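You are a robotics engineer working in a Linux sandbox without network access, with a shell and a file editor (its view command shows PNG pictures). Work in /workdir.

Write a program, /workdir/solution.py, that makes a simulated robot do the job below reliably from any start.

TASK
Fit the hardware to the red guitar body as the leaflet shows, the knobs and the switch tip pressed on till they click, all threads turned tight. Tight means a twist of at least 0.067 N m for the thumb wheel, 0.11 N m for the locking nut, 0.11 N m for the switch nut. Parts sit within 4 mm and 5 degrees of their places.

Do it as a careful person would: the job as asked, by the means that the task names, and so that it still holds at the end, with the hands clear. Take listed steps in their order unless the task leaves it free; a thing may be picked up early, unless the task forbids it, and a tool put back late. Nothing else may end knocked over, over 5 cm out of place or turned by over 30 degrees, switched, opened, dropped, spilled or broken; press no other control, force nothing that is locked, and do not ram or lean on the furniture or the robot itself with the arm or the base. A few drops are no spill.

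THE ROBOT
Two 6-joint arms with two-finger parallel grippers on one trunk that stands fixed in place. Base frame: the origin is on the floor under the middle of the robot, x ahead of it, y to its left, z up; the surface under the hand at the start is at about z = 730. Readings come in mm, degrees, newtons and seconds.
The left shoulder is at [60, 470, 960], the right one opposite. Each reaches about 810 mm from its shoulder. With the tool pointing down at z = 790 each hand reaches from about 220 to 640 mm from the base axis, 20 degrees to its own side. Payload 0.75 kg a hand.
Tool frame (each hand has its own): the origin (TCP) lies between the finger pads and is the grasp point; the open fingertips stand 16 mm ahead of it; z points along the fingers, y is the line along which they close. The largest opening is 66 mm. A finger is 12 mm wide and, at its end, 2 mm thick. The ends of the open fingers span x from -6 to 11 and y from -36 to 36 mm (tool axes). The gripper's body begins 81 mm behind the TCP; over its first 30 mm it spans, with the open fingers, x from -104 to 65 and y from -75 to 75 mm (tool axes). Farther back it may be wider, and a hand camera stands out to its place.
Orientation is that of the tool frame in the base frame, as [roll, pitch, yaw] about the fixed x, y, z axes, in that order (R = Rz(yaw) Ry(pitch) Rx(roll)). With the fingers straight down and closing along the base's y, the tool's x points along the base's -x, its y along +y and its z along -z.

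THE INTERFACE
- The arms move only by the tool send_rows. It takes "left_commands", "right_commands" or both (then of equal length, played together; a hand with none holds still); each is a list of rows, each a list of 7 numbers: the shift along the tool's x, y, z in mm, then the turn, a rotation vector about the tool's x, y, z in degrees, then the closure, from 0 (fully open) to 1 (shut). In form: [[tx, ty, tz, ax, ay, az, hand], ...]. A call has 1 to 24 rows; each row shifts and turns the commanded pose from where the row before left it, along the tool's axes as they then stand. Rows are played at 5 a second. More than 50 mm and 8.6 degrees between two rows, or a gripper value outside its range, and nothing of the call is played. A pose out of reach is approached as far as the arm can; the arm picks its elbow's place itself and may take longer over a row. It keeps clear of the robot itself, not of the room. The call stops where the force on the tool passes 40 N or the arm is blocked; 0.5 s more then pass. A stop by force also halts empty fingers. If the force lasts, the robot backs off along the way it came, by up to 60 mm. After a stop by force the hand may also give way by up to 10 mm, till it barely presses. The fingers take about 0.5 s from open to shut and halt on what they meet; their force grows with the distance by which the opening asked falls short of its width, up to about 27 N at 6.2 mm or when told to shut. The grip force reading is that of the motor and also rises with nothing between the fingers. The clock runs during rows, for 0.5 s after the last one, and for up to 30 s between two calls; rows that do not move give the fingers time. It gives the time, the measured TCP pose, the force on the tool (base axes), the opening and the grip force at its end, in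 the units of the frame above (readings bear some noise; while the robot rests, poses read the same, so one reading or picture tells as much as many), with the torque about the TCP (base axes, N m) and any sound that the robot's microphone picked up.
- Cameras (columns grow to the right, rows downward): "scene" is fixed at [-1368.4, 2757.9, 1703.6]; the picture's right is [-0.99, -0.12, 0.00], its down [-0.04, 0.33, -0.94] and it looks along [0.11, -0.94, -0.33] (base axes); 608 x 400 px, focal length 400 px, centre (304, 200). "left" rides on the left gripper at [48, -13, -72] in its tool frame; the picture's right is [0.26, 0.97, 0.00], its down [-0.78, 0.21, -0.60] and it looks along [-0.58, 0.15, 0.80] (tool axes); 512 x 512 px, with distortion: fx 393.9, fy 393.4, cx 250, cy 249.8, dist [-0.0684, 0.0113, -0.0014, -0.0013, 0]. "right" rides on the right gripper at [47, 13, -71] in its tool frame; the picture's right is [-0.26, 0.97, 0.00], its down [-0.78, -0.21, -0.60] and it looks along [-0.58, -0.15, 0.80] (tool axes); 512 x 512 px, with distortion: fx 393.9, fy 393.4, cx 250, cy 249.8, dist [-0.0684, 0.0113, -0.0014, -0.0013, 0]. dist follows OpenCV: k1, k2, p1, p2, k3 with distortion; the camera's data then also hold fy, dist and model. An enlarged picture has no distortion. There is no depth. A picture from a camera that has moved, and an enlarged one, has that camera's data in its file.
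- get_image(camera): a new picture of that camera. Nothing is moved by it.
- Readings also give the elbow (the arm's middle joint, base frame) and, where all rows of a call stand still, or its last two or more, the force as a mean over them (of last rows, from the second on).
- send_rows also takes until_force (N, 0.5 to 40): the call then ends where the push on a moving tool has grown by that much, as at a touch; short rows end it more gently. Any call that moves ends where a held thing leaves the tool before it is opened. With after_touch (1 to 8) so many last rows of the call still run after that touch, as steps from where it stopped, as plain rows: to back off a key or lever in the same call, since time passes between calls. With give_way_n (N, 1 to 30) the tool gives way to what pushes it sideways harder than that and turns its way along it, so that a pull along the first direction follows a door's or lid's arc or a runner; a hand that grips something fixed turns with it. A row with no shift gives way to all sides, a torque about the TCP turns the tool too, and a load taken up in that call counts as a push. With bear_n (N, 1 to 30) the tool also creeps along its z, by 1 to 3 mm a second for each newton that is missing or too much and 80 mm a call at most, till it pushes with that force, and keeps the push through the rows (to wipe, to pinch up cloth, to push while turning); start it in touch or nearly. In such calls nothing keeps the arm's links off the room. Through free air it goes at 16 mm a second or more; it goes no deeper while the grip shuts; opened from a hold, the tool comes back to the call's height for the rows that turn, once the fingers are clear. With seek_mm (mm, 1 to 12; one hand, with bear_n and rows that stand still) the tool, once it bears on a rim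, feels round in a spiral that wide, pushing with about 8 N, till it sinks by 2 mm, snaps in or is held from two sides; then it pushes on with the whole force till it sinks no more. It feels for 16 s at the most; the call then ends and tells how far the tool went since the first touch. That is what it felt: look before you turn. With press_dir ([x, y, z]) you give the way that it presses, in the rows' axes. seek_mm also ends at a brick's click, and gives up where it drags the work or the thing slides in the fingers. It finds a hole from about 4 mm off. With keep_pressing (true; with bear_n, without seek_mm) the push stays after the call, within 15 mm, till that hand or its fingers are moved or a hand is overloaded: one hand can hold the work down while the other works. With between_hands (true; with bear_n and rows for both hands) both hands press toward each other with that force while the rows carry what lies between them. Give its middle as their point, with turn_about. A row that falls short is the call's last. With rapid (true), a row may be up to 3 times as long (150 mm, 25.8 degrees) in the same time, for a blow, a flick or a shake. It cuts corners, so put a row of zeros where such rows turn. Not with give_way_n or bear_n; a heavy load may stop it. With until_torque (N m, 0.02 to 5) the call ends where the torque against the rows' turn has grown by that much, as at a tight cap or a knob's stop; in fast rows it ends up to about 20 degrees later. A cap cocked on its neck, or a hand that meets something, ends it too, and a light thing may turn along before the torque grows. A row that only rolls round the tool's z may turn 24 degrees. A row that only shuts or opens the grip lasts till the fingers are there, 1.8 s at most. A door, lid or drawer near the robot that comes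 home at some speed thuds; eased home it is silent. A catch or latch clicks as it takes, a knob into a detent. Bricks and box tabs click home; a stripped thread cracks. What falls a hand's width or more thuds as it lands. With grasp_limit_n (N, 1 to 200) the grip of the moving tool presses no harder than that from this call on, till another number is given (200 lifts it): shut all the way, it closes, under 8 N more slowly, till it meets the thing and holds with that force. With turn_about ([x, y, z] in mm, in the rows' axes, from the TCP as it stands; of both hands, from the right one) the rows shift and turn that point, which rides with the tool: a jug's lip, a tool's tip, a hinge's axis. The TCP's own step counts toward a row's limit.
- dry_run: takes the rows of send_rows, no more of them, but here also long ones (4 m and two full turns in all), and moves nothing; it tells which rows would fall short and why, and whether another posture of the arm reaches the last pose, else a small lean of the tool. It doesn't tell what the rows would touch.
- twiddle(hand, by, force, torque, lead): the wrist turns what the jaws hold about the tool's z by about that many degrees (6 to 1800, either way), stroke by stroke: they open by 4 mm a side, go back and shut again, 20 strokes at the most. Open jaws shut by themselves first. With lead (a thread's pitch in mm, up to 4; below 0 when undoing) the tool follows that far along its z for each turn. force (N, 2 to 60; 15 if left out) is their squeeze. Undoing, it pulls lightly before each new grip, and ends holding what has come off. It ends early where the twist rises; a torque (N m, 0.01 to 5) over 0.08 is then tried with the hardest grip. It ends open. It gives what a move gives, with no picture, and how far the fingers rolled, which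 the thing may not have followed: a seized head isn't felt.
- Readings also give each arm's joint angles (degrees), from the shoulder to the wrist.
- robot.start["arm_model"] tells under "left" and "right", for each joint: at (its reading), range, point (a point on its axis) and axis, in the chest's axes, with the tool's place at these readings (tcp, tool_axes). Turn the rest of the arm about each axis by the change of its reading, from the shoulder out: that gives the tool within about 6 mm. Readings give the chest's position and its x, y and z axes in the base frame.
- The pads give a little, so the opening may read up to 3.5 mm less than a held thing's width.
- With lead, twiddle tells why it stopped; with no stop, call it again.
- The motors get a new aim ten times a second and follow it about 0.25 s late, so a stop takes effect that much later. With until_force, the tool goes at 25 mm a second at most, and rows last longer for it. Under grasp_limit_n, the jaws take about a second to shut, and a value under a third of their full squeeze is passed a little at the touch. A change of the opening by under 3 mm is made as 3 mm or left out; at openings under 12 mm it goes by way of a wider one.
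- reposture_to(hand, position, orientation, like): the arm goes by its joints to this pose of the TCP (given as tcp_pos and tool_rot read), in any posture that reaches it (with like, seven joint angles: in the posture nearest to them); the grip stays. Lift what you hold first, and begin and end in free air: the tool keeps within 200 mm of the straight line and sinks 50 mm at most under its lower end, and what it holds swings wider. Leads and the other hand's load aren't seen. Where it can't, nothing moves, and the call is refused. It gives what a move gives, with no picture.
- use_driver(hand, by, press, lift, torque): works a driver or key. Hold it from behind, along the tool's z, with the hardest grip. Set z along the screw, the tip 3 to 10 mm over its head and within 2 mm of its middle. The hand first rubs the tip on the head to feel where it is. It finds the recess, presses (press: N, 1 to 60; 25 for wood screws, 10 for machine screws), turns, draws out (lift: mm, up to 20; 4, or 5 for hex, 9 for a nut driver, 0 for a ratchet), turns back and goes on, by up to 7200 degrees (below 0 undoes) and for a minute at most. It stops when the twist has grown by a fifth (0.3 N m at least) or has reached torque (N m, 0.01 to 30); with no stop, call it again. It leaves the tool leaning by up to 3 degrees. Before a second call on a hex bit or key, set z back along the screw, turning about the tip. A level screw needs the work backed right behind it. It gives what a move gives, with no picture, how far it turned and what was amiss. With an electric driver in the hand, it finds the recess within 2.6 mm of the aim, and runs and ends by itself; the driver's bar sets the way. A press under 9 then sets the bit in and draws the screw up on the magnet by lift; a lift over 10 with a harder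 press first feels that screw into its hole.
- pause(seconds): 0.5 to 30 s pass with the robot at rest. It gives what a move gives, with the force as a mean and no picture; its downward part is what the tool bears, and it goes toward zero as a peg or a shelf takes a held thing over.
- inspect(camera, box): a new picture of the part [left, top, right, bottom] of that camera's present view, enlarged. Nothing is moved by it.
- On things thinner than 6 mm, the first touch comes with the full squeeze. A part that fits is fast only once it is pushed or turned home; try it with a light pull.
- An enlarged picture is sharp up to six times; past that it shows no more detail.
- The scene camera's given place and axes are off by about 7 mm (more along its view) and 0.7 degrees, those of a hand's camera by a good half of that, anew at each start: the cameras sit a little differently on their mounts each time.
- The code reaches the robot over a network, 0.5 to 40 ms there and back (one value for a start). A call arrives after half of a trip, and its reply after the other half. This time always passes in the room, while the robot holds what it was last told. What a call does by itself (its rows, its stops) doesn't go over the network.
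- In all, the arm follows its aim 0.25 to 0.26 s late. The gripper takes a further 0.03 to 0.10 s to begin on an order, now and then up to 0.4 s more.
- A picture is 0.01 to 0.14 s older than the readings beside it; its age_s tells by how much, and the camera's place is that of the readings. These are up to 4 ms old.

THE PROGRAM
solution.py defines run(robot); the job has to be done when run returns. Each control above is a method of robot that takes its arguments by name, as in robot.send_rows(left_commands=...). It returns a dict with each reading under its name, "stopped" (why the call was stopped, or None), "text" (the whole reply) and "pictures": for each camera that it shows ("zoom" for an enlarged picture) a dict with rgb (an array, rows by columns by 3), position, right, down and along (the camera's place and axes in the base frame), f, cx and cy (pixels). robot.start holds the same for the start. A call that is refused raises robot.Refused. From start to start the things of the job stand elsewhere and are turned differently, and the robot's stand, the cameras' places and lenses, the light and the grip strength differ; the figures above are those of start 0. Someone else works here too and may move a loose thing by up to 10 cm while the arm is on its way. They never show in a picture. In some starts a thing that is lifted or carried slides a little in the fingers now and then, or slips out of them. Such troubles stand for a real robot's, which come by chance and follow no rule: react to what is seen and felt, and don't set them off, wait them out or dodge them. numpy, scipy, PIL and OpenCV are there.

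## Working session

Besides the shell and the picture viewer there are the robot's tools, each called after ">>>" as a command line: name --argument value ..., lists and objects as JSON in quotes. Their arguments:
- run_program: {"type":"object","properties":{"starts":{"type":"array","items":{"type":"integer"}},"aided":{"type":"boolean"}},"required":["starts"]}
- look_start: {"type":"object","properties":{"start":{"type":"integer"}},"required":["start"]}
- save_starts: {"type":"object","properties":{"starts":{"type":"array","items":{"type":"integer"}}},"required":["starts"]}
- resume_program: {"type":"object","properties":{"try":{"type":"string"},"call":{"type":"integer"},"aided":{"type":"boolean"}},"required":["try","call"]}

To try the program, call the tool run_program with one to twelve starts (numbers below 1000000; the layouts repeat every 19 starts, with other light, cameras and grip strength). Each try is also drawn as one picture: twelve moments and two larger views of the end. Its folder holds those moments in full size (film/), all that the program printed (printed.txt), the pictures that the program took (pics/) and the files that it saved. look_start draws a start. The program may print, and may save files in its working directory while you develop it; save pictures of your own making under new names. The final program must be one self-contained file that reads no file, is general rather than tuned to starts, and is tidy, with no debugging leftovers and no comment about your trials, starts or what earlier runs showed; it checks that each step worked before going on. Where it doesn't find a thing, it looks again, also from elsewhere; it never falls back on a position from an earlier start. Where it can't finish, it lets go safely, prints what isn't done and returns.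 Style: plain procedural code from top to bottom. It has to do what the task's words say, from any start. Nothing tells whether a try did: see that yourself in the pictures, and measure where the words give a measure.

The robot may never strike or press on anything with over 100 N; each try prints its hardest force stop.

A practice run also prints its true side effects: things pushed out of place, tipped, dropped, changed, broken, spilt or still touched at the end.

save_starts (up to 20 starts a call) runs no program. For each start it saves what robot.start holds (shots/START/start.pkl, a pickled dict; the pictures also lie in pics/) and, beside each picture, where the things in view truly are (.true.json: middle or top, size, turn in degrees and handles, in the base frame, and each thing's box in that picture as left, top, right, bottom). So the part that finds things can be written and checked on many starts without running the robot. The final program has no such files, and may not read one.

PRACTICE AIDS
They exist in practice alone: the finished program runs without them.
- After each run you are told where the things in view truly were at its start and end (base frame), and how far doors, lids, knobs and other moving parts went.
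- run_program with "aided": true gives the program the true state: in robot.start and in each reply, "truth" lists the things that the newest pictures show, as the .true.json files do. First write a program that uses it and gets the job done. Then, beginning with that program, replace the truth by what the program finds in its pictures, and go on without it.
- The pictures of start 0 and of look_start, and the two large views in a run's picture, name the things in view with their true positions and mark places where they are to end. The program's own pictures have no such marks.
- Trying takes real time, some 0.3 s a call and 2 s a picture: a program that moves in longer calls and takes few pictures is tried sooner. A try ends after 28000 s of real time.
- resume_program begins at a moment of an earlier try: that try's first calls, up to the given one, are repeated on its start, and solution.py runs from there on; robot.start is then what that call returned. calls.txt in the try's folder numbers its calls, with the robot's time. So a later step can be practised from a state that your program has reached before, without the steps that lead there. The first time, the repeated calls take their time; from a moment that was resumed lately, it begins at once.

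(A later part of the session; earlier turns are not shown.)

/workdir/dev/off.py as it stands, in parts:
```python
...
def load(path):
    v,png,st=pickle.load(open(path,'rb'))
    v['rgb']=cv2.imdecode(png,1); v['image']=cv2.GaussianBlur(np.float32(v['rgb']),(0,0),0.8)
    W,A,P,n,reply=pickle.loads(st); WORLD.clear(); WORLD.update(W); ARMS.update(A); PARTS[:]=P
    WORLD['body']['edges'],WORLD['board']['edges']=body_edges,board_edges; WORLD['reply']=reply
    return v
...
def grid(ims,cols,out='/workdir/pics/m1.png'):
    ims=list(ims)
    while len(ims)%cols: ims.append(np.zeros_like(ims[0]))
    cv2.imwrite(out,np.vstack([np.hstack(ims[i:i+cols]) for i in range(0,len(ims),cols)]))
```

```bash
cd /workdir/dev && cat src/b_models.py
```

```text
# ------------------------------------------------------------------ the things of the job

POSTS = [(-37, 0), (37, 0)]
STUDS = [(-41, 46), (41, 46)]
POTS = [(-92, 12), (-128, 52), (-84, 88), (-116, 126)]
CAVITIES = [(0, -44), (0, -136)]
SWITCH = (-82, -111)
BODY_OUTLINE = np.array([
    (0, 176.7), (-24.9, 174.9), (-54.8, 171.6), (-79.6, 166.7), (-102, 159), (-124.8, 144.7),
    (-142.4, 124.6), (-153.6, 99.9), (-157.8, 75), (-156.6, 49.9), (-150.3, 24.5), (-137.6, -0.9),
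    (-124.3, -25.9), (-114.2, -47.8), (-110.3, -67.5), (-114, -89.8), (-121.4, -114.6),
    (-127.5, -139.9), (-130.1, -165), (-126.7, -190.2), (-118.4, -208.8), (-106.1, -217.8),
    (-95.8, -212.7), (-87.6, -195.2), (-76.3, -178.2), (-60, -166.9), (-45.5, -172.5),
    (-36.5, -189.8), (-35, -218), (34.1, -220.6), (40.7, -201.7), (55, -192.2), (69.4, -196.8),
    (83.4, -218.2), (95.3, -240.7), (108.5, -248.4), (120.3, -240.5), (128.9, -219.9),
    (132.7, -190), (129.8, -160), (122.6, -130.1), (113.2, -100.1), (108.9, -75), (113, -50.3),
    (123.4, -25.2), (136, 0.5), (147.6, 25.5), (154, 50.1), (155.9, 75), (150.7, 99.6),
    (138.8, 123.3), (121.1, 141.6), (98.7, 157.4), (76.9, 166.2), (52.4, 172.8), (25, 175.9)])


def finger_edges(eye, opening):
    rows = []
    for side in (-1, 1):
        y = side * opening / 2
        if side * (y - eye[1]) > 3:
            front, back = np.array([8.3, y, 15.5]), np.array([-1.6, y, 15.6])
            inner = np.array([-19.6, y + side * 4.96, -34.4])
            corner, outer = front + [0, side * 1.6, 0], np.array([18.4, y + side * 23.5, -34.5])
            rows += [segment(back + 0.08 * (inner - back), inner, [-1, -side, 0], -BRIGHT, 20),
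                     segment(0.9 * front + 0.1 * back, 0.1 * front + 0.9 * back, [0, -side, 1], -BRIGHT, 12),
                     segment(corner + 0.05 * (outer - corner), corner + 0.7 * (outer - corner),
                             [1, 0, 1], -BRIGHT, 20)]
    return np.vstack(rows)


def finger_corners(opening, side):
    y = opening / 2
    corners = [(x, y + dy, z) for xs, dys, z in (((-1.6, 8.3), (0, 2), 15.6), ((-19.6, 18.4), (4.8, 24), -34),
                                                 ((-26, 27), (6.5, 45), -52)) for x in xs for dy in dys]
    return np.array(corners) * [1, side, 1]


def screw_edges(eye, x, y, flange, flange_z, radius, top):
    shank = np.vstack([flanks(eye, x, y, radius, flange_z, top, PALE, 10),
                       far_side(circle(x, y, top, radius, PALE, 16), eye, 0.2)])
    return np.vstack([clear_of(circle(x, y, flange_z, flange, PALE), eye, x, y, radius + 0.6, flange_z, top + 1),
                      clear_of(shank, eye, x, y, flange + 0.8, flange_z, flange_z)])


def pot_edges(eye, x, y):
    a = np.radians(60 * np.arange(6))
    nut = polygon(np.c_[x + 6.6 * np.cos(a), y + 6.6 * np.sin(a)], 2, PALE, 1.6)
    return np.vstack([clear_of(nut, eye, x, y, 3.6, 2, 16),
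                      clear_of(circle(x, y, 14.9, 2.95, PALE, 16), eye, x, y, 6.9, 2, 2)])


def switch_edges(eye, bare):
    x, y = SWITCH
    rows = [clear_of(circle(x, y, 26.1, 1.7, PALE, 12), eye, x, y, 6.3 if bare else 10.5, 0, 10)]
    if bare:
        rows += [flanks(eye, x, y, 6, 1, 7, PALE, 5),
                 clear_of(far_side(circle(x, y, 10.7, 5.15, PALE), eye), eye, x, y, 2.6, 10, 28)]
    return np.vstack(rows)


def body_outline():
    along = np.roll(BODY_OUTLINE, -1, 0) - np.roll(BODY_OUTLINE, 1, 0)
    along = np.c_[along, np.zeros(len(along))] / norm(along, axis=1)[:, None]
    rows = edge_rows(np.c_[BODY_OUTLINE, np.zeros(len(along))], along, np.cross(along, [0, 0, 1]), ANY)
    return rows[(np.abs(rows[:, 0]) > 40) | (rows[:, 1] > 0)]


def body_edges(eye):
    """The edges of the body as it now is, with the parts that have been fitted."""
    taken = [part["spot"] for part in PARTS if part["fitted"]]
    rows = [body_outline()]
    rows += [rectangle(43, 20, 0, -RED, 4, y) for x, y in CAVITIES if (x, y) not in taken]
    rows += [screw_edges(eye, x, y, 5, 4.4, 2.5, 20) for x, y in POSTS if (x, y) not in taken]
    rows += [screw_edges(eye, x, y, 6.5, 3.4, 3, 23) for x, y in STUDS if (0, 46) not in taken]
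    rows += [pot_edges(eye, x, y) for x, y in POTS if (x, y) not in taken]
    rows += [switch_edges(eye, SWITCH not in taken)]
    return np.vstack(rows)


def wheel_edges(eye):
    rim = circle(0, 0, 5, 9.3, ANY, 36)
    return np.vstack([skyline(rim, eye, 0), far_side(hollow(rim), eye, 0.3), circle(0, 0, 5, 2.75, ANY, 12)])


def locking_nut_edges(eye):
    return circle(0, 0, 12, 8.55, BLUE, 36)


def washer_edges(eye):
    return np.vstack([skyline(circle(0, 0, 2.3, 17.5, BLUE, 40), eye, 0.4), circle(0, 0, 2.3, 6.4, -BLUE, 16)])


def switch_nut_edges(eye):
    return np.vstack([circle(0, 0, 8.1, 9.65, ANY, 30), circle(0, 0, 8.1, 6.1, -BLUE, 20)])


def knob_edges(eye):
    return np.vstack([turned_outline(eye, [(12.8, 0), (12.9, 12.5), (12, 15.6)], ANY),
                      circle(0, 0, 15.6, 12, ANY, 30)])


def tip_edges(eye):
    return turned_outline(eye, [(4.7, 0), (5.4, 14), (4.6, 17.5), (1.8, 20.3)], BLUE)


def ring_edges(eye):
    return np.vstack([skyline(rectangle(47, 23.4, 7.2, BLUE, 3, corner=3), eye, 0.2),
                      skyline(hollow(rectangle(35.5, 19.6, 7.2, BLUE, 3, corner=2)), eye, 0.2)])


def pole_edges(colour):
    return np.vstack([circle(10.2 * (i - 2.5), y, 25, 2.45, colour, 8) for i in range(6) for y in (-9.6, 9.6)])


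def open_pickup_edges(eye):
    return np.vstack([pole_edges(BRIGHT), far_side(rectangle(34.6, 19, 24.6, ANY, 3, corner=7), eye, -0.1)])


def covered_pickup_edges(eye):
    return np.vstack([pole_edges(-BRIGHT), rectangle(34.4, 18.7, 24.4, ANY, 3, corner=3)])


def bridge_edges(eye):
    return np.vstack([circle(x, 0, 9, 3.1, -BRIGHT, 18) for x in (-37, 37)] + [rectangle(43.3, 6.5, 9, ANY)])


def tailpiece_edges(eye):
    return np.vstack([circle(x, 0, 11, 3.6, -BRIGHT, 18) for x in (-41, 41)] + [rectangle(51, 9.5, 11, ANY)])


def board_edges(eye):
    rows = [rectangle(150, 110, 0, ANY, 6)]
    for part in PARTS:
        if part["slot"] is not None and part["kind"] != "switch tip" and not part["taken"]:
            rows.append(KINDS[part["kind"]]["edges"](eye - part["slot"]))
            rows[-1][:, :3] += part["slot"]
    return np.vstack(rows)


# size: length, width and height; grip: how far the fingertips stay over the part's underside.
# Heights of the underside over the body: entry, where it may first touch; rest, where a light push
# takes it; home, where it ends.  twist: what makes its thread tight.
KINDS = {
    "thumb wheel": {"edges": wheel_edges, "size": (19, 19, 5), "grip": -2.0,
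                    "entry": 21, "rest": 8, "home": 5.4, "twist": 0.067},
    "bridge": {"edges": bridge_edges, "size": (87, 13, 12), "grip": 2.5, "entry": 21, "rest": 10.4, "home": 10.4},
    "tailpiece": {"edges": tailpiece_edges, "size": (102, 19, 15), "grip": 3.0, "entry": 24, "rest": 4, "home": 4},
    "locking nut": {"edges": locking_nut_edges, "size": (17, 17, 13.5), "grip": 5.5,
                    "entry": 24, "rest": 18, "home": 15, "twist": 0.11},
    "open-coil pickup": {"edges": open_pickup_edges, "size": (84, 38, 25), "grip": 16.5,
                         "entry": 0, "rest": -14, "home": -14},
    "covered pickup": {"edges": covered_pickup_edges, "size": (84, 38, 25), "grip": 16.5,
                       "entry": 0, "rest": -14, "home": -14},
    "switch washer": {"edges": washer_edges, "size": (35, 35, 2.3), "grip": -2.5, "entry": 11, "rest": 3, "home": 0},
    "pickup ring": {"edges": ring_edges, "size": (94, 47, 7), "grip": 0.5, "entry": 11, "rest": 0, "home": 0},
    "switch nut": {"edges": switch_nut_edges, "size": (20, 20, 8), "grip": 1.5,
                   "entry": 11, "rest": 5, "home": 2.3, "twist": 0.11},
    "volume knob": {"edges": knob_edges, "size": (26, 26, 16), "grip": 4.0, "entry": 16, "rest": 7, "home": 3},
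    "tone knob": {"edges": knob_edges, "size": (26, 26, 16), "grip": 4.0, "entry": 16, "rest": 7, "home": 3},
    "switch tip": {"edges": tip_edges, "size": (11, 11, 20), "grip": 7.0, "entry": 27, "rest": 19, "home": 15},
}

# In the leaflet's order: kind, its spot on the body, its slot on the parts board (None: on the bench).
STEPS = [
    ("thumb wheel", POSTS[1], (-60, 84, 8)), ("thumb wheel", POSTS[0], (-60, 28, 8)),
    ("bridge", (0, 0), None), ("tailpiece", (0, 46), None),
    ("locking nut", STUDS[1], (-60, -28, 0)), ("locking nut", STUDS[0], (-60, -84, 0)),
    ("open-coil pickup", CAVITIES[0], None), ("covered pickup", CAVITIES[1], None),
    ("switch washer", SWITCH, (0, 70, 8)),
    ("pickup ring", CAVITIES[0], (90, 50, 7)), ("pickup ring", CAVITIES[1], (90, -50, 7)),
    ("switch nut", SWITCH, (0, 0, 8)),
    ("volume knob", POTS[0], (-120, 84, 0)), ("volume knob", POTS[1], (-120, -28, 0)),
    ("tone knob", POTS[2], (-120, 28, 0)), ("tone knob", POTS[3], (-120, -84, 0)),
    ("switch tip", SWITCH, (0, -65, 0)),
]

PARTS = []
ARMS = {}
WORLD = {}
```

```bash
cd /workdir/dev && cat src/c_arm.py
```

```text
# ------------------------------------------------------------------ arm model

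# How far the readings may be off (degrees): five joint zeros, three sags, and the tool's own axes.
ERROR_SPREAD = np.array([0.6, 0.8, 0.8, 0.6, 0.8, 0.5, 0.5, 0.5, 0.3, 0.3, 4.0])


def chain(hand, joints):
    """Tool pose, Jacobian (base axes, per degree) and axis points for six joint angles."""
    model = ARMS[hand]["model"]
    pose, axes, points = frame(np.eye(3), WORLD["chest"]), [], []
    for i, angle in zip((0, 1, 3, 4, 5, 6), joints):
        axis, point = np.array(model["axis"][i]) / norm(model["axis"][i]), np.array(model["point"][i])
        axes.append(pose[:3, :3] @ axis)
        points.append(apply(pose, point))
        turn = spin(axis * (angle - model["at"][i]))
        pose = pose @ frame(turn, point - turn @ point)
    pose = pose @ frame(np.array(model["tool_axes"]).T, model["tcp"])
    axes, points = np.array(axes), np.array(points)
    return pose, np.hstack([axes, np.radians(np.cross(axes, pose[:3, 3] - points))]).T, points


def read_joints(hand):
    return np.array(WORLD["reply"][hand + "_joint angles"])[[0, 1, 3, 4, 5, 6]]


def read_pose(hand):
    reply = WORLD["reply"]
    rotation = Rotation.from_euler("xyz", reply[hand + "_tool_rot"], degrees=True).as_matrix()
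    return frame(rotation, reply[hand + "_tcp_pos"])


def joints_for(hand, pose, near=None):
    joints = read_joints(hand) if near is None else near
    for _ in range(16):
        at, jacobian, _ = chain(hand, joints)
        miss = (difference(at, pose).reshape(2, 3) @ at[:3, :3].T).ravel()
        step = np.linalg.solve(jacobian.T @ jacobian + 0.01 * np.eye(6), jacobian.T @ miss)
        joints = joints + step * min(1, 20 / (np.abs(step).max() + 1e-9))
        if np.abs(step).max() < 0.005:
            break
    return joints


def error_basis(hand, joints):
    """What each of the arm's first eight errors does to the tool, in the tool's axes."""
    pose, jacobian, points = chain(hand, joints)
    jacobian = np.kron(np.eye(2), pose[:3, :3].T) @ jacobian
    out = norm(np.vstack([points, pose[:3, 3]])[:, :2] - SHOULDER[hand], axis=1)
    levers = [(out[4] - out[1]) / 500, (out[4] - out[2]) / 300, (out[6] - out[4]) / 200]
    return np.hstack([jacobian[:, :5], jacobian[:, [1, 2, 4]] * levers])


def correction(basis, errors):
    return nudge(np.eye(4), basis @ errors[:8]) @ frame(spin(errors[8:]), np.zeros(3))


def tool_pose(hand):
    """Where the tool truly is, as far as the pictures have shown."""
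    return read_pose(hand) @ correction(error_basis(hand, read_joints(hand)), ARMS[hand]["errors"])


def as_read(hand, pose):
    """The reading at which the tool truly stands at the pose."""
    return pose @ inv(correction(error_basis(hand, joints_for(hand, pose)), ARMS[hand]["errors"]))


def stretch(hand, pose):
    """Distance from the shoulder to the wrist; the arm is straight at 606."""
    return norm(apply(pose, [0, 0, -200]) - [*SHOULDER[hand], 960])


def within_reach(hand, pose, most=592.0):
    while stretch(hand, pose) > most:
        inward = SHOULDER[hand] - apply(pose, [0, 0, -200])[:2]
        pose = shifted(pose, [*(2 * inward / norm(inward)), 0])
    return pose


def outward(hand, point):
    """The yaw that points from the shoulder to the point."""
    d = np.asarray(point)[:2] - SHOULDER[hand]
    return np.degrees(np.arctan2(d[1], d[0]))


# ------------------------------------------------------------------ moving

def call(control, **arguments):
    WORLD["reply"] = getattr(WORLD["robot"], control)(**arguments)
    return WORLD["reply"]


def line(start, end, step=40.0, turn=7.5):
    d = difference(start, end)
    count = max(1, int(np.ceil(max(norm(d[3:]) / step, norm(d[:3]) / turn))))
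    return [nudge(start, d * i / count) for i in range(1, count + 1)]


def play(paths, **options):
    """Sends paths of equal length, one for each hand; tells whether they ran to their end."""
    for first in range(0, len(next(iter(paths.values()))), 24):
        commands = {}
        for hand, path in paths.items():
            arm, rows = ARMS[hand], []
            for pose in path[first:first + 24]:
                d = difference(arm["aim"], pose).round(6)
                rows.append([*map(float, d[3:]), *map(float, d[:3]), float(1 - arm["opening"] / FULL_OPENING)])
                arm["aim"] = pose
            commands[hand + "_commands"] = rows
        reply = call("send_rows", **commands, **options)
        if reply["stopped"] or any("out of reach" in key for key in reply):
            for hand in paths:
                ARMS[hand]["aim"] = read_pose(hand)
            return False
    return True


def through(hand, poses, step=40.0):
    """The path in straight lines through true poses."""
    path = [ARMS[hand]["aim"]]
    for pose in poses:
        path += line(path[-1], as_read(hand, pose), step)
    return path[1:]


def friction(hand, pose):
    """By how many degrees each joint's friction holds it back."""
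    out = norm(pose[:2, 3] - SHOULDER[hand])
    return np.array([0.12, np.interp(out, [300, 480], [0.55, 0.78]), 0.35, 0.08, 0.18, 0.05])


def glide(hand, poses, step=40.0, free=True, **options):
    """Takes the tool in straight lines through true poses, with each joint's aim leading by its friction.

    A move through free air also teaches the steady part of the joints' lag.
    """
    arm, path = ARMS[hand], [read_pose(hand)]
    for pose in poses:
        path += line(path[-1], as_read(hand, pose), step)
    joints = joints_for(hand, path[0])
    way = np.clip((joints_for(hand, arm["aim"]) - joints - arm["lag"]) / friction(hand, path[0]), -1, 1)
    aims = [arm["aim"]]
    for pose in path[1:]:
        before, joints = joints, joints_for(hand, pose, joints)
        way = np.clip(way + (joints - before) / 0.02, -1, 1)
        lead = arm["lag"] + way * friction(hand, pose)
        for at in ([before, joints] if len(aims) == 1 else [joints]):
            aims += line(aims[-1], chain(hand, at + lead)[0], 49, 8.4)
    done = play({hand: aims[1:] + aims[-1:]}, **options)
    if done and free:
        gain = np.interp(norm((path[-1] - read_pose(hand))[:3, 3]), [1.2, 3], [0.3, 1])
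        arm["lag"] = arm["lag"] + gain * (joints - joints_for(hand, read_pose(hand)))
    return done


def set_opening(hand, opening, **options):
    ARMS[hand]["opening"] = float(np.clip(opening, 0, FULL_OPENING))
    play({hand: [ARMS[hand]["aim"]]}, **options)


def lower(hand, pose, before=(), rise=24.0, **options):
    """Comes down on a pose, always in the same way, so that the joints' friction acts alike."""
    side = spin([0, 0, outward(hand, pose[:3, 3])]) @ [0, 4, 0]
    top = within_reach(hand, shifted(raised(pose, rise), side), 601)
    return glide(hand, [*before, top, *(raised(pose, share * rise) for share in (0.65, 0.35, 0.15, 0.04, 0))], **options)


def settle(hand, pose, tolerance, strokes=6):
    """Repeats the down stroke until the tool rests on the pose; asks for less as it goes."""
    for stroke in range(strokes):
        if not lower(hand, pose):
            return False
        miss = difference(pose, tool_pose(hand))
        allowed = tolerance * (1 + 0.15 * stroke)
        if norm(miss[3:5]) < allowed and abs(miss[5]) < 0.6 + allowed and norm(miss[:3]) < 1.5:
            return True
    return False


def travel(hand, pose, height=865.0):
    """Goes up, across and down to a pose."""
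    here = tool_pose(hand)
    way = []
    if norm(here[:2, 3] - pose[:2, 3]) > 30 or norm(difference(here, pose)[:3]) > 10:
        way = [within_reach(hand, raised(p, max(0, height - p[2, 3])), 598) for p in (here, raised(pose, 24))]
    return lower(hand, pose, way)


def rise(hand, height):
    """Lifts the tool straight up, gently at first."""
    here = tool_pose(hand)
    heights = [h for h in (1.5, 4, 8, 14, 22) if h < height] + [height]
    return glide(hand, [within_reach(hand, raised(here, h), 602) for h in heights], 20, free=height > 10)


def ease(hand):
    """Takes the load off the joints where they stand."""
    arm = ARMS[hand]
    return play({hand: line(arm["aim"], chain(hand, joints_for(hand, read_pose(hand)) + arm["lag"])[0])})


def roll(hand, angle, rate=23.0, **options):
    """Turns the tool about its own z and nothing else."""
    count = int(np.ceil(abs(angle) / rate)) or 1
    aim = ARMS[hand]["aim"]
    return play({hand: [aim @ level(0, 0, 0, angle * i / count) for i in range(1, count + 1)]}, **options)


# ------------------------------------------------------------------ looking

def cover(view, points):
    """Masks out the convex thing with these corners."""
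    ahead = (points - view["camera"][:3, 3]) @ view["camera"][:3, 2] > 3
    pixels = np.int32(np.clip(project(view, view["camera"], points[ahead]), -5000, 5000))
    hull = cv2.convexHull(pixels)
    cv2.fillConvexPoly(view["mask"], hull, 1)
    cv2.polylines(view["mask"], [hull], True, 1, 6)


def look(hand, fingers_too=False):
    arm = ARMS[hand]
    picture = WORLD["robot"].get_image(camera=hand)["pictures"][hand]
    view = {key: picture[key] for key in ("f", "fy", "cx", "cy", "dist")}
    view.update(hand=hand, read=read_pose(hand), basis=error_basis(hand, read_joints(hand)),
                tool=tool_pose(hand), opening=WORLD["reply"][hand + "_opening"],
                image=cv2.GaussianBlur(np.float32(picture["rgb"]), (0, 0), 0.8),
                mask=np.zeros((512, 512), np.uint8))
    view["camera"] = view["tool"] @ arm["mount"]
    if not fingers_too:
        for side in (-1, 1):
            cover(view, apply(view["tool"], finger_corners(view["opening"], side)))
    return view


def find_fingers(view):
    """The pose of the true camera mount's error, from the fingers' edges."""
    mount = ARMS[view["hand"]]["mount"]
    rows = moved(finger_edges(mount[:3, 3], view["opening"]), inv(mount))
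    view = {**view, "camera": np.eye(4)}
    normals = edge_normals(view, np.eye(4), rows)[1]
    light = np.log(view["image"].max(-1) + 15)
    shifts = np.mgrid[-12:13, -12:13, -27:28:3].reshape(3, -1).T
    pixels = project(view, np.eye(4), rows[:, :3] + shifts[:, None])
    score = sum(np.clip(sample(light, pixels + gap * normals) - sample(light, pixels - gap * normals), 0, 0.7)
                for gap in (3, 6)).mean(1)
    guess = frame(np.eye(3), shifts[score.argmax()])
    return fit(view, lambda eye: rows, guess, [0.3, 0.3, 0.3, 20, 20, 20], (9, 6, 4, 3, 2, 2))


def calibrate_camera(hand):
    """Finds where the camera sits on the hand; tells whether the fingers were seen well."""
    information, pull, good = np.diag([11.0, 11, 11, 0.01, 0.01, 0.01]), np.zeros(6), 0
    for opening in (34, 48, 66):
        set_opening(hand, opening)
        found = find_fingers(look(hand, fingers_too=True))
        if found["share"] > 0.7:
            information = information + found["information"]
            pull += (found["information"] + np.diag([11.0, 11, 11, 0, 0, 0])) @ difference(np.eye(4), found["pose"])
            good += 1
    if good >= 2:
        ARMS[hand]["mount"] = ARMS[hand]["mount"] @ inv(nudge(np.eye(4), np.linalg.solve(information, pull)))
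    return good >= 2


def calibrate_arms():
    """Fits the arms' errors and the big things' poses to all that has been seen of them."""
    sightings, stands = WORLD["sightings"], WORLD["stands"]
    count = len(ERROR_SPREAD)

    def unpack(x):
        errors = dict(zip(HANDS, x[:2 * count].reshape(2, count)))
        return errors, [nudge(s["pose"], d) for s, d in zip(stands, x[2 * count:].reshape(-1, 6))]

    def misses(x):
        errors, poses = unpack(x)
        out = [errors[hand] / ERROR_SPREAD for hand in HANDS]
        for stand, pose in zip(stands, poses):
            out.append([*(pose[:2, 2] / np.radians(stand["tilt"])), (pose[2, 3] - stand["z"]) / (5 * stand["tilt"])])
        for s in sightings:
            seen = s["read"] @ correction(s["basis"], errors[s["hand"]]) @ s["in_tool"]
            out.append(s["weight"] @ difference(seen, poses[s["stand"]]))
        return np.concatenate(out)

    start = np.r_[ARMS["left"]["errors"], ARMS["right"]["errors"], np.zeros(6 * len(stands))]
    errors, poses = unpack(least_squares(misses, start, loss="soft_l1", f_scale=2, max_nfev=8).x)
    for hand in HANDS:
        ARMS[hand]["errors"] = errors[hand]
    for stand, pose in zip(stands, poses):
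        stand["pose"] = pose


def note_sighting(view, name, found):
    """Files a good view of the body or the board; a thing that has moved begins a new stand."""
    thing = WORLD[name]
    if thing["stand"] is None:
        thing["stand"] = len(WORLD["stands"])
        WORLD["stands"].append({"pose": found["pose"], "z": thing["z"], "tilt": thing["tilt"]})
    doubt = inv(found["information"] + 1e-4 * np.eye(6)) + np.diag([0.05] * 3 + [0.25] * 3) ** 2
    WORLD["sightings"].append({"hand": view["hand"], "read": view["read"], "basis": view["basis"],
                               "in_tool": inv(view["tool"]) @ found["pose"], "stand": thing["stand"],
                               "weight": np.linalg.cholesky(inv(doubt)).T})
    calibrate_arms()
    for thing in (WORLD["body"], WORLD["board"]):
        if thing["stand"] is not None:
            thing["pose"] = WORLD["stands"][thing["stand"]]["pose"]


def viewpoint(hand, point, distance, yaw, lean=0.0):
    """A tool pose from which the point lies between the open fingers in the picture."""
    pose = pointing(point, yaw, lean)
    ray = np.array([-0.42, 0, 0.91])
    return within_reach(hand, pose @ frame(np.eye(3), -np.array([47, 0, -71]) - distance * ray), 585)


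def begin(robot):
    start = robot.start
    WORLD.clear()
    WORLD.update(robot=robot, reply=start, chest=np.array(start["chest position"], float), sightings=[], stands=[],
                 body={"edges": body_edges, "z": BODY_Z, "tilt": 0.15, "stand": None, "pose": None},
                 board={"edges": board_edges, "z": BOARD_Z, "tilt": 0.15, "stand": None, "pose": None})
    PARTS[:] = [{"kind": kind, "spot": spot, "slot": slot and np.array(slot, float), "pose": None,
                 "taken": False, "fitted": False} for kind, spot, slot in STEPS]
    for hand in HANDS:
        picture = start["pictures"][hand]
        axes = Rotation.from_matrix(np.array([picture["right"], picture["down"], picture["along"]]).T).as_matrix()
        ARMS[hand] = {"model": start["arm_model"][hand], "errors": np.zeros(len(ERROR_SPREAD)),
                      "mount": inv(read_pose(hand)) @ frame(axes, picture["position"]),
                      "aim": read_pose(hand), "lag": np.zeros(6), "opening": FULL_OPENING, "holds": None}
```

```bash
cd /workdir/dev && cat src/d_find.py src/e_body.py src/f_pick.py src/g_fit.py
```

```text
# ------------------------------------------------------------------ finding the body and the board

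def sight(view, name, around, reach, turns):
    """Searches a view for the body or the board; gives the fit, or None."""
    edges = WORLD[name]["edges"]
    rows = edges(apply(inv(around), view["camera"][:3, 3]))
    rows = rows[rows[:, 2] < 5] if name == "body" else rows[rows[:, 2] > 8][::2]
    best = None
    for _, guess in scan(view, rows, around, reach, turns, 2.5, 3):
        found = fit(view, edges, guess, [1.5, 1.5, 4, 10, 10, 6], (12, 9, 7, 5, 4, 3, 2, 2))
        if found["count"] > 90 and found["share"] > 0.62 and (best is None or found["share"] > best["share"]):
            best = found
    return best


# ------------------------------------------------------------------ sliding the body

def unit(angle):
    return np.array([np.cos(np.radians(angle)), np.sin(np.radians(angle)), 0])


def least_lean(hand, points, yaw, depth, lean=0.0, most=580.0):
    """The lean that the arm's reach asks for at these points."""
    while lean < 46 and max(stretch(hand, pointing(p, yaw, lean, depth)) for p in points) > most:
        lean += 1
    return lean


def look_at_body(hand, reach=60):
    """Finds the body anew after it has been moved."""
    body = WORLD["body"]
    body["stand"], body["tilt"] = None, 1.5
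    around = level(*body["pose"][:2, 3], BODY_Z, heading(body["pose"]))
    for spot, distance, swing in (((-30, -10), 260, 0), ((-40, 30), 300, 35), ((-20, -40), 300, -35)):
        point = apply(around, [*spot, 0])
        travel(hand, viewpoint(hand, point, distance, outward(hand, point) + swing, 10))
        view = look(hand)
        found = sight(view, "body", around, reach, range(-30, 31, 3))
        if found:
            note_sighting(view, "body", found)
            return True
        reach = 130
    return False


def shove(hand, spot, way, goal):
    """Sets the closed fingers before a wall of the body and takes that spot to its place in the goal pose.

    `way` is the wall's inward direction in the body's frame.  The arm gives way under the body's
    friction, sideways most of all, so the aim leads the tool.
    """
    body, arm = WORLD["body"], ARMS[hand]
    start, end = (apply(pose, [*spot, -9.5]) for pose in (body["pose"], goal))
    way, pulling = unit(heading(body["pose"]) + way), abs(wrap(way)) > 90
    yaw = heading(goal) + 10

    def tool_at(point):
        lean = least_lean(hand, [point], yaw, FINGER_END, -8 if pulling else 20, 585)
        return pointing(point, yaw, lean, FINGER_END) @ level(-8.3 if pulling else 1.6, 0, 0), lean

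    entry = tool_at(start - 9 * way)[0]
    arm["opening"] = 0
    travel(hand, raised(entry, 45))
    settle(hand, raised(entry, 16), 2.0, 20)
    lower(hand, entry, rise=16)
    count, lead = int(norm(end - start) / 25) + 1, np.zeros(3)
    for i in range(count + 1):
        pose, lean = tool_at(start + (end - start) * i / count)
        side = unit(outward(hand, pose[:3, 3]) + 90)
        give = 2.6e-4 * norm(pose[:2, 3] - SHOULDER[hand]) ** 2 * ((end - start) @ side) / norm(end - start) * side
        give[2] = -0.45 * (lean + 8) if pulling else 11
        ahead = (lead + give) * min(1, 62 / norm(lead + give)) * (i > 0)
        if not play({hand: through(hand, [shifted(pose, ahead)], 7)}):
            break
        lead += 0.5 * (pose - tool_pose(hand))[:3, 3] * (i > 0)
        dlog("      ", lean, (tool_pose(hand) - pose)[:3, 3], difference(pose, tool_pose(hand))[:3], "lag", (arm["aim"] - read_pose(hand))[:3, 3])
    body["pose"] = shifted(goal, (tool_pose(hand) - tool_at(end)[0])[:3, 3])
    back = shifted(read_pose(hand), -8 * way + [0, 0, 4])
    play({hand: line(arm["aim"], back, 20) + line(back, within_reach(hand, raised(back, 80), 600), 20)})
    arm["opening"] = FULL_OPENING


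# ------------------------------------------------------------------ picking

def is_round(part):
    length, width, _ = KINDS[part["kind"]]["size"]
    return length == width


def part_corners(part):
    x, y, z = KINDS[part["kind"]]["size"]
    if is_round(part):
        return np.vstack([circle(0, 0, height, x / 2, ANY, 12)[:, :3] for height in (0, z)])
    return np.array([(i * x / 2, j * y / 2, k * z) for i in (-1, 1) for j in (-1, 1) for k in (0, 1)])


def behind_held(view):
    """The view without the part that the hand holds."""
    view = {**view, "mask": view["mask"].copy()}
    part = ARMS[view["hand"]]["holds"]
    if part:
        cover(view, apply(view["tool"] @ part["in_tool"], part_corners(part)))
    return view


def refit(view, name):
    """Moves the body or the board to where a close view shows it; tells whether it does show it."""
    thing = WORLD[name]
    found = fit(behind_held(view), thing["edges"], thing["pose"], [0.3, 0.3, 0.7, 4, 4, 1.5], (14, 10, 7, 5, 4, 3, 2, 2))
    seen = found["count"] > 25 and found["share"] > 0.6
    if seen:
        thing["pose"] = found["pose"]
    return seen


def fit_part(view, part, guess, spread, reaches=(9, 7, 5, 3, 2, 2)):
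    found = fit(view, KINDS[part["kind"]]["edges"], guess, spread, reaches)
    return found["pose"] if found["count"] > 12 and found["share"] > 0.65 else None


def spot_lying(view, part, reach):
    """Finds the part near where it was last seen."""
    guess, edges = part["pose"], KINDS[part["kind"]]["edges"]
    if reach > 3:
        rows = edges(apply(inv(guess), view["camera"][:3, 3]))
        guess = scan(view, rows, guess, reach, [0] if is_round(part) else range(-6, 7, 2), 1.0)[0][1]
    pose = fit_part(view, part, guess, [0.3, 0.3, 3, 3, 3, 0.6])
    if pose is not None:
        part["pose"] = pose
    return pose is not None


def grasp_pose(part, yaw, lean):
    """The tool pose that has the part's middle between the pads."""
    kind = KINDS[part["kind"]]
    pad = 1.3 if "twist" in kind else 3.0
    middle = (max(kind["grip"], 0) + kind["size"][2]) / 2
    slant = np.radians(lean)
    depth = FINGER_END - (middle - kind["grip"] - (8.3 - pad) * np.sin(slant)) / np.cos(slant)
    return pointing(apply(part["pose"], [0, 0, middle]), yaw, lean, depth) @ level(-pad, 0, 0)


def plan_grasp(hand, part):
    """The yaw and the least lean with which the hand reaches the part."""
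    yaw = outward(hand, part["pose"][:3, 3]) if is_round(part) else heading(part["pose"])
    lean = 0.0
    while lean < 45 and stretch(hand, grasp_pose(part, yaw, lean)) > 572:
        lean += 1
    return yaw, lean


def check_hold(view, part):
    """Finds the part between the fingers; tells whether it is there."""
    pose = fit_part(view, part, view["tool"] @ part["in_tool"], [0.5, 1, 1, 3, 3, 0.6])
    if pose is not None:
        part["in_tool"] = inv(view["tool"]) @ pose
    return pose is not None


def pick(hand, part):
    arm, width = ARMS[hand], KINDS[part["kind"]]["size"][1]
    yaw, lean = plan_grasp(hand, part)
    arm["opening"] = min(width + 22, FULL_OPENING)
    travel(hand, within_reach(hand, raised(grasp_pose(part, yaw, lean), 40)))
    for height, reach in ((7, 12), (0, 3)):
        if not spot_lying(look(hand), part, reach):
            return False
        yaw = yaw if is_round(part) else heading(part["pose"])
        settle(hand, raised(grasp_pose(part, yaw, lean), height), 3.0 if height else 0.9)
    view = look(hand)
    if not spot_lying(view, part, 3):
        return False
    ease(hand)
    set_opening(hand, 0)
    part["in_tool"] = inv(view["tool"]) @ part["pose"]
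    show("before", part["in_tool"])
    part["in_tool"][1, 3] = 0
    part["taken"], arm["holds"] = True, part
    rise(hand, 35)
    ok = check_hold(look(hand), part)
    show("after", part["in_tool"])
    return ok


# ------------------------------------------------------------------ fitting

def place_of(part, height):
    return WORLD["body"]["pose"] @ level(*part["spot"], height)


def carrying(hand, part, pose):
    """The tool pose that has the held part at the pose; a round part may face any way."""
    if is_round(part):
        turn = outward(hand, pose[:3, 3]) + 180 - heading(pose @ inv(part["in_tool"]))
        pose = pose @ level(0, 0, 0, turn)
    return pose @ inv(part["in_tool"])


def held_height(hand, part):
    return (inv(WORLD["body"]["pose"]) @ tool_pose(hand) @ part["in_tool"])[2, 3]


def push_down(hand, depth, force=6.0):
    """Goes down in short steps until the tool is held up or has come that far."""
    arm, start = ARMS[hand], tool_pose(hand)[2, 3]
    free, sent = WORLD["reply"][hand + "_wrist_force"][2], 0.0
    while True:
        step = min(2.5, max(depth - (start - tool_pose(hand)[2, 3]), 1.0))
        sent += step
        done = play({hand: line(arm["aim"], raised(arm["aim"], -step), 1.3)})
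        gone, push = start - tool_pose(hand)[2, 3], WORLD["reply"][hand + "_wrist_force"][2] - free
        if not done or gone > depth - 0.5 or push > force or sent - gone > 9:
            return gone


def seat(hand, part):
    """Sets the held part on its place; tells whether it has gone down as far as it should."""
    kind = KINDS[part["kind"]]
    travel(hand, within_reach(hand, carrying(hand, part, place_of(part, kind["entry"] + 28))))
    for attempt in range(5):
        view = look(hand)
        if not check_hold(view, part) or not refit(view, "body"):
            return False
        lower(hand, carrying(hand, part, place_of(part, kind["entry"] + 8)))
        settle(hand, carrying(hand, part, place_of(part, kind["entry"] + 3)), 0.6)
        show("over", inv(place_of(part, 0)) @ tool_pose(hand) @ part["in_tool"])
        push_down(hand, held_height(hand, part) - kind["rest"] + 3)
        show("down", inv(place_of(part, 0)) @ tool_pose(hand) @ part["in_tool"])
        if held_height(hand, part) < (kind["entry"] + kind["rest"]) / 2:
            return True
        rise(hand, 25)
    return False


def twist(hand):
    return np.mean([WORLD["reply"][hand + "_moment"][2]]
                   + [call("pause", seconds=0.5)[hand + "_moment"][2] for _ in range(3)])


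def regrip(hand, part, height, angle, pad):
    """Lets go of a threaded part, turns the wrist back to the angle and takes hold again."""
    kind = KINDS[part["kind"]]
    ease(hand)
    set_opening(hand, kind["size"][1] + 11)
    roll(hand, angle - read_joints(hand)[5])
    for _ in range(4):
        goal = place_of(part, height + kind["grip"])
        goal = goal @ level(0, 0, 0, heading(inv(goal) @ tool_pose(hand))) @ frame(np.diag([1.0, -1, -1]), [-pad, 0, FINGER_END])
        miss = difference(goal, tool_pose(hand))
        dlog("       regrip miss", miss)
        if abs(miss[3]) < 1.5 and abs(miss[4]) < 2.5 and abs(miss[5]) < 1.8:
            break
        glide(hand, [goal])
        ease(hand)
    set_opening(hand, 0)


def tighten(hand, part):
    """Runs the held part down its thread and pulls it tight; gives the highest twist."""
    kind, turned, peak = KINDS[part["kind"]], 0.0, 0.0
    for stroke in range(14):
        start = read_joints(hand)[5]
        fast = np.clip(950 - turned, 0, 150 - start)
        free = (fast < 1 or roll(hand, fast, until_torque=0.1)) and roll(hand, 150 - start - fast, 9, until_torque=0.07)
        turned += read_joints(hand)[5] - start
        height = np.interp(turned, [0, 1080], [kind["rest"], kind["home"]])
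        dlog("       turned", turned, free)
        if not free:
            for _ in range(3):
                regrip(hand, part, height, -20, 2.0)
                twists = [roll(hand, 8, 4) * twist(hand) for _ in range(4)]
                peak, turned = max(twists), turned + 32
                dlog("       twists", np.array(twists))
                if peak > kind["twist"] + 0.08 or peak < 0.09:
                    break
            if peak > kind["twist"] + 0.045:
                break
        regrip(hand, part, height, -150, 0.5)
    return peak


def let_go(hand, part):
    ease(hand)
    set_opening(hand, KINDS[part["kind"]]["size"][1] + 12)
    ARMS[hand]["holds"] = None
    rise(hand, 45)
```

```bash
cd /workdir/dev && cat src/z_dev.py; for f in x6.py x3.py x11.py off.py mont.py; do echo "#### $f"; cat $f; done; ls ../ ../runs ../start0 ../start0/pics
```

```text
# ================================================================== development only
import pickle, os, sys, time
np.set_printoptions(precision=2, suppress=True, linewidth=220)
DEV = {"n": 0, "k": 0, "log": None, "views": []}
def dlog(*a):
    if DEV["log"] is None: DEV["log"] = open("dev.txt", "w")
    print(*a, file=DEV["log"]); DEV["log"].flush()
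class Spy:
    def __init__(self, robot): self.r = robot; self.start = robot.start; self.Refused = robot.Refused
    def __getattr__(self, name):
        def f(**kw):
            r = getattr(self.r, name)(**kw); DEV["n"] += 1
            if "time_s" in r and "right_tcp_pos" in r:
                with open("calls.pkl", "ab") as fh: pickle.dump((DEV["n"], name, kw, {k: v for k, v in r.items() if k not in ("pictures", "truth")}), fh)
                hs = [h for h in HANDS if h + "_commands" in kw or kw.get("hand") == h] or ["right"]
                ex = {k: v for k, v in r.items() if not (k.startswith(("left_", "right_", "chest")) or k in ("text", "pictures", "truth", "stopped", "time_s", "stops so far") or k.startswith("stopped") or "allow a turn" in k)}
                dlog("#%d %.0fs" % (DEV["n"], r["time_s"]), name if name != "send_rows" else "", {k: v for k, v in kw.items() if "commands" not in k} or "",
                     *["%s %s F%s Mz%s o%s/%s" % (h[0], r[h + "_tcp_pos"], r[h + "_wrist_force"], r[h + "_moment"][2], r[h + "_opening"], r[h + "_finger_force"]) for h in hs], r["stopped"] or "", ex or "")
            if "pictures" in r and name == "get_image": DEV["rgb"] = r["pictures"][kw["camera"]]["rgb"]
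            if "truth" in r: DEV["truth"] = r["truth"]
            return r
        return f
_look, _fit = look, fit
def look(*a, **k):
    v = _look(*a, **k); v["id"] = DEV["n"]
    pickle.dump(({k: x for k, x in v.items() if k != "image"}, cv2.imencode(".png", DEV["rgb"])[1], state()), open("v%04d.pkl" % DEV["n"], "wb"))
    return v
def fit(view, model, guess, spread, *a):
    f = _fit(view, model, guess, spread, *a)
    C = inv(f["pose"]) @ view["camera"]; E = model(C[:3, 3]); E = E[in_sight(view, C, E[:, :3])]
    im = np.uint8(view["image"][:, :, ::-1]); im[cv2.Canny(view["mask"] * 255, 50, 100) > 0] = (255, 128, 0)
    if len(E):
        u, n = edge_normals(view, C, E); d, ok = nearest_edges(view, E, u, n, 2); ok &= np.abs(d) < 1.2
        for q, k in zip(u, ok): cv2.circle(im, (int(q[0] * 16), int(q[1] * 16)), 14, (0, 220, 0) if k else (255, 0, 255), -1, cv2.LINE_AA, 4)
    DEV["k"] += 1; name = "f%04d_%d" % (view.get("id", 0), DEV["k"]); cv2.imwrite(name + ".jpg", im)
    dlog("   ", name, model.__name__[:-6], f["count"], "%.2f" % f["share"], difference(guess, f["pose"]), f["pose"][:3, 3], "%.1f" % heading(f["pose"]))
    return f
def state():
    W = {k: v for k, v in WORLD.items() if k not in ("robot", "reply")}
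    for k in ("body", "board"): W[k] = {a: b for a, b in W[k].items() if a != "edges"}
    return pickle.dumps((W, ARMS, PARTS, DEV["n"], {k: v for k, v in WORLD["reply"].items() if k != "pictures"}))
def checkpoint(name):
    open("ck_%s.pkl" % name, "wb").write(state()); dlog("== checkpoint", name, DEV["n"])
def restore(robot, blob):
    W, A, P, n, reply = pickle.loads(blob); WORLD.clear(); WORLD.update(W); ARMS.update(A); PARTS[:] = P; DEV["n"] = n
    WORLD["body"]["edges"], WORLD["board"]["edges"] = body_edges, board_edges
    WORLD["robot"], WORLD["reply"] = robot, reply
    for h in HANDS:
        if "lag" not in ARMS[h]: ARMS[h]["lag"] = np.zeros(6)
    if "fixed" not in WORLD: WORLD["fixed"] = 1; WORLD["board"]["pose"] = WORLD["stands"][WORLD["board"]["stand"]]["pose"]
def zoom(hand, point, half, name):
    v = {"camera": tool_pose(hand) @ ARMS[hand]["mount"], "f": 394, "fy": 394, "cx": 250, "cy": 250, "dist": [0] * 5}
    u = np.clip(project(v, v["camera"], np.asarray(point, float)), half, 511 - half).astype(int)
    p = WORLD["robot"].inspect(camera=hand, box=[int(x) for x in (u[0] - half, u[1] - half, u[0] + half, u[1] + half)])["pictures"]["zoom"]
    cv2.imwrite(name + ".png", p["rgb"][:, :, ::-1])
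def show(tag, T): dlog("      ", tag, T[:3, 3], T[:3, 2] * 57.3)
def watch(point, hand="left", dist=240, lean=38):
    P = viewpoint(hand, np.asarray(point, float), dist, outward(hand, point), lean)
    glide(hand, [within_reach(hand, raised(P, 60)), P])
#### x6.py
def say(): dlog("BODY", WORLD["body"]["pose"][:3, 3], "%.1f" % heading(WORLD["body"]["pose"]), WORLD["body"]["pose"][:3, 2] * 57.3)
def cal():
    for hand, y in (("left", 330), ("right", -450)):
        travel(hand, pointing([290, y, 940], 0))
        dlog(calibrate_camera(hand), ARMS[hand]["mount"][:3, 3])
    v = look("right")
    f = sight(v, "board", level(520, -425, BOARD_Z), 130, range(-36, 37, 3)); note_sighting(v, "board", f)
    for spot, dist, yaw, lean in (((-50, 0), 260, 0, 0), ((-70, 30), 200, 60, 0), ((-60, -30), 200, -50, 0), ((40, 0), 220, 0, 15)):
        B = WORLD["board"]["pose"]
        travel("right", viewpoint("right", apply(B, [*spot, 0]), dist, yaw, lean))
        v = look("right"); f = fit(v, board_edges, B, [1.5, 1.5, 4, 10, 10, 6], (14, 10, 7, 5, 4, 3, 2, 2))
        if f["share"] < .6: f = sight(v, "board", B, 30, range(-6, 7, 3))
        note_sighting(v, "board", f); dlog(ARMS["right"]["errors"], WORLD["board"]["pose"][:3, 3])
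    G = level(557, 5, BODY_Z)
    for hand, spot, dist, yaw, lean in (("right", (-20, -70), 280, 40, 0), ("right", (-20, -90), 210, 85, 0), ("right", (-20, -80), 210, 10, 10),
       ("left", (-40, 20), 300, -30, 0), ("left", (-60, 50), 220, 10, 0), ("left", (-60, 30), 220, -80, 0), ("left", (-20, 10), 200, -45, 20)):
        if hand == "left" and WORLD["reply"]["right_tcp_pos"][1] > -300: travel("right", pointing([290, -350, 940], 0))
        travel(hand, viewpoint(hand, apply(G, [*spot, 0]), dist, yaw, lean))
        v = look(hand); f = sight(v, "body", G, 60, range(-15, 16, 3))
        if f: note_sighting(v, "body", f); G = WORLD["body"]["pose"]
        dlog(ARMS[hand]["errors"], G[:3, 3], heading(G))
    checkpoint("cal")
def run(robot):
    begin(Spy(robot)); cal()
    drag("left", level(503, 24, BODY_Z, 6.5)); travel("left", pointing([290, 330, 940], 0))
    h = "right"; look_at_body(h); say()
    drag(h, level(435, -16, BODY_Z, 24)); look_at_body(h); say()
    checkpoint("half")
#### x3.py
def say(): dlog("BODY", WORLD["body"]["pose"][:3, 3], "%.1f" % heading(WORLD["body"]["pose"]), WORLD["body"]["pose"][:3, 2] * 57.3)
def run(robot):
    restore(Spy(robot), BLOB)
    travel("left", pointing([290, 330, 940], 0))
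    h = "right"
    shove(h, (-43, -35), 180, level(485, -8, BODY_Z, -1.5)); look_at_body(h); say()
    shove(h, (27, -180), 0, level(513, 21, BODY_Z, 19)); look_at_body(h); say()
    checkpoint("half")
    shove(h, (-43, -35), 180, level(343, -35, BODY_Z, 11)); look_at_body(h); say()
    checkpoint("station")
#### x11.py
def run(robot):
    restore(Spy(robot), BLOB)
    h = "right"
    for part in PARTS:
        if part["slot"] is not None: part["pose"] = WORLD["board"]["pose"] @ level(*part["slot"])
    for spot, dist, yaw, lean in (((430, 290), 300, -20, 0), ((660, 290), 300, -15, 20), ((498, 245), 170, 11, 0), ((496, 328), 170, -8, 0), ((676, 243), 170, 20, 25), ((690, 343), 170, -33, 25)):
        travel("left", viewpoint("left", np.array([*spot, 740.]), dist, yaw, lean)); look("left")
    travel("left", pointing([290, 330, 940], 0))
    for i in (0, 1):
        part = PARTS[i]
        assert pick(h, part) and seat(h, part)
        dlog("PEAK", tighten(h, part)); let_go(h, part); part["fitted"] = True
        travel(h, viewpoint(h, place_of(part, 5)[:3, 3], 150, 50)); v = look(h); refit(v, "body")
        show("result", inv(place_of(part, 0)) @ fit_part(v, part, place_of(part, 5.4), [.3, .3, .3, 2, 2, 3]))
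        checkpoint("p%d" % i)
#### off.py
# offline helpers: load the sources and a saved view
import glob,pickle,cv2,numpy as np
src="".join(open(f).read() for f in sorted(glob.glob('/workdir/dev/src/[a-y]_*.py')))
dlog=print; exec(src)
np.set_printoptions(precision=2,suppress=True,linewidth=200)
def load(path):
    v,png,st=pickle.load(open(path,'rb'))
    v['rgb']=cv2.imdecode(png,1); v['image']=cv2.GaussianBlur(np.float32(v['rgb']),(0,0),0.8)
    W,A,P,n,reply=pickle.loads(st); WORLD.clear(); WORLD.update(W); ARMS.update(A); PARTS[:]=P
    WORLD['body']['edges'],WORLD['board']['edges']=body_edges,board_edges; WORLD['reply']=reply
    return v
def draw(view,model,pose,scale=1,box=None):
    C=inv(pose)@view['camera']; E=model(C[:3,3]); E=E[in_sight(view,C,E[:,:3])]
    im=np.ascontiguousarray(view['rgb'][:,:,::-1]); x0=y0=0
    if box is not None: x0,y0,x1,y1=box; im=im[y0:y1,x0:x1]
    im=cv2.resize(im,None,fx=scale,fy=scale,interpolation=cv2.INTER_CUBIC)
    if len(E):
        u,n=edge_normals(view,C,E); d,ok=nearest_edges(view,E,u,n,2); ok&=np.abs(d)<1.2
        for q,k in zip((u-[x0,y0]+.5)*scale-.5,ok): cv2.circle(im,(int(q[0]*16),int(q[1]*16)),16,(0,220,0) if k else (255,0,255),-1,cv2.LINE_AA,4)
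    return im
def calls(run):
    out=[]; fh=open('/workdir/runs/%s/calls.pkl'%run,'rb')
    while True:
        try: out.append(pickle.load(fh))
        except EOFError: return out
def plot(x,y,title='',c=None,lines=False,size=(400,300)):
    im=np.full((size[1],size[0],3),255,np.uint8); x,y=np.asarray(x,float),np.asarray(y,float)
    lo=np.array([x.min(),y.min()]); sp=np.array([np.ptp(x),np.ptp(y)])+1e-9
    f=lambda a,b:(int(35+(a-lo[0])/sp[0]*(size[0]-45)),int(size[1]-20-(b-lo[1])/sp[1]*(size[1]-40)))
    for k in (0,1):
        st=10**np.floor(np.log10(sp[k]/3)); st*=1 if sp[k]/st<8 else 2 if sp[k]/st<16 else 5
        for t in np.arange(np.ceil(lo[k]/st),(lo[k]+sp[k])/st)*st:
            p=f(t,lo[1]) if k==0 else f(lo[0],t); q=f(t,lo[1]+sp[1]) if k==0 else f(lo[0]+sp[0],t)
            cv2.line(im,p,q,(220,)*3); cv2.putText(im,'%g'%round(t,4),(p[0]-8,p[1]+14) if k==0 else (1,p[1]+4),0,.35,(0,0,0))
    c=np.arange(len(x)) if c is None else np.asarray(c,float); col=cv2.applyColorMap(np.uint8(255*(c-c.min())/(np.ptp(c)+1e-9))[:,None],cv2.COLORMAP_JET)[:,0]
    for i in range(len(x)):
        cv2.circle(im,f(x[i],y[i]),2,tuple(map(int,col[i])),-1)
        if lines and i: cv2.line(im,f(x[i-1],y[i-1]),f(x[i],y[i]),(150,)*3)
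    cv2.putText(im,title,(40,13),0,.45,(0,0,0)); return im
def grid(ims,cols,out='/workdir/pics/m1.png'):
    ims=list(ims)
    while len(ims)%cols: ims.append(np.zeros_like(ims[0]))
    cv2.imwrite(out,np.vstack([np.hstack(ims[i:i+cols]) for i in range(0,len(ims),cols)]))
#### mont.py
import sys,cv2,numpy as np
def mont(files,out,cols=3,size=512):
    ims=[]
    for f in files:
        im=cv2.imread(f) if isinstance(f,str) else f
        im=cv2.resize(im,(size,size),interpolation=cv2.INTER_AREA if im.shape[0]>size else cv2.INTER_CUBIC)
        if isinstance(f,str): cv2.putText(im,f.split('/')[-1][:-4],(4,14),0,0.5,(255,0,255),1)
        ims.append(im)
    while len(ims)%cols: ims.append(np.zeros_like(ims[0]))
    cv2.imwrite(out,np.vstack([np.hstack(ims[i:i+cols]) for i in range(0,len(ims),cols)]))
if __name__=='__main__':
    mont(sys.argv[4:],sys.argv[1],int(sys.argv[2]),int(sys.argv[3]))
../:
__pycache__
dev
pics
runs
shots
solution.py
start0

../runs:
002_start1
003_start0
004_start0
005_start0
006_start1
007_start1
008_start3
009_start3
010_start3
011_start3
012_start3
013_start3
014_start3
015_start3
016_start3
017_start3
018_start3
019_start2
020_start4
020_start5
020_start6
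021_start6
022_start6
023_start6
024_start4
024_start6
025_start6
026_start6
027_start6
028_start6
029_start6
030_start6
031_start6
032_start6

../start0:
pics

../start0/pics:
000_left.json
000_left.png
000_right.json
000_right.png
000_scene.json
000_scene.png
```

```bash
cd /workdir/dev && python3 -c "
from off import *
ims=[]
for n in (77,79,81,83,85,87):
    v=load('../runs/032_start6/v%04d.pkl'%n); ims.append(v['rgb'][:,:,::-1].copy())
grid(ims,3)
"; ls ../shots | head -30; ls ../shots/* | head -20; ls ../pics | head -80
```

```text
0
1
10
11
12
13
14
15
16
17
18
2
3
4
5
6
7
8
9
../shots/0:
pics
start.pkl

../shots/1:
pics
start.pkl

../shots/10:
pics
start.pkl

../shots/11:
pics
start.pkl

../shots/12:
pics
start.pkl

all_left.png
all_right.png
leaf1.png
m1.png
m2.png
```

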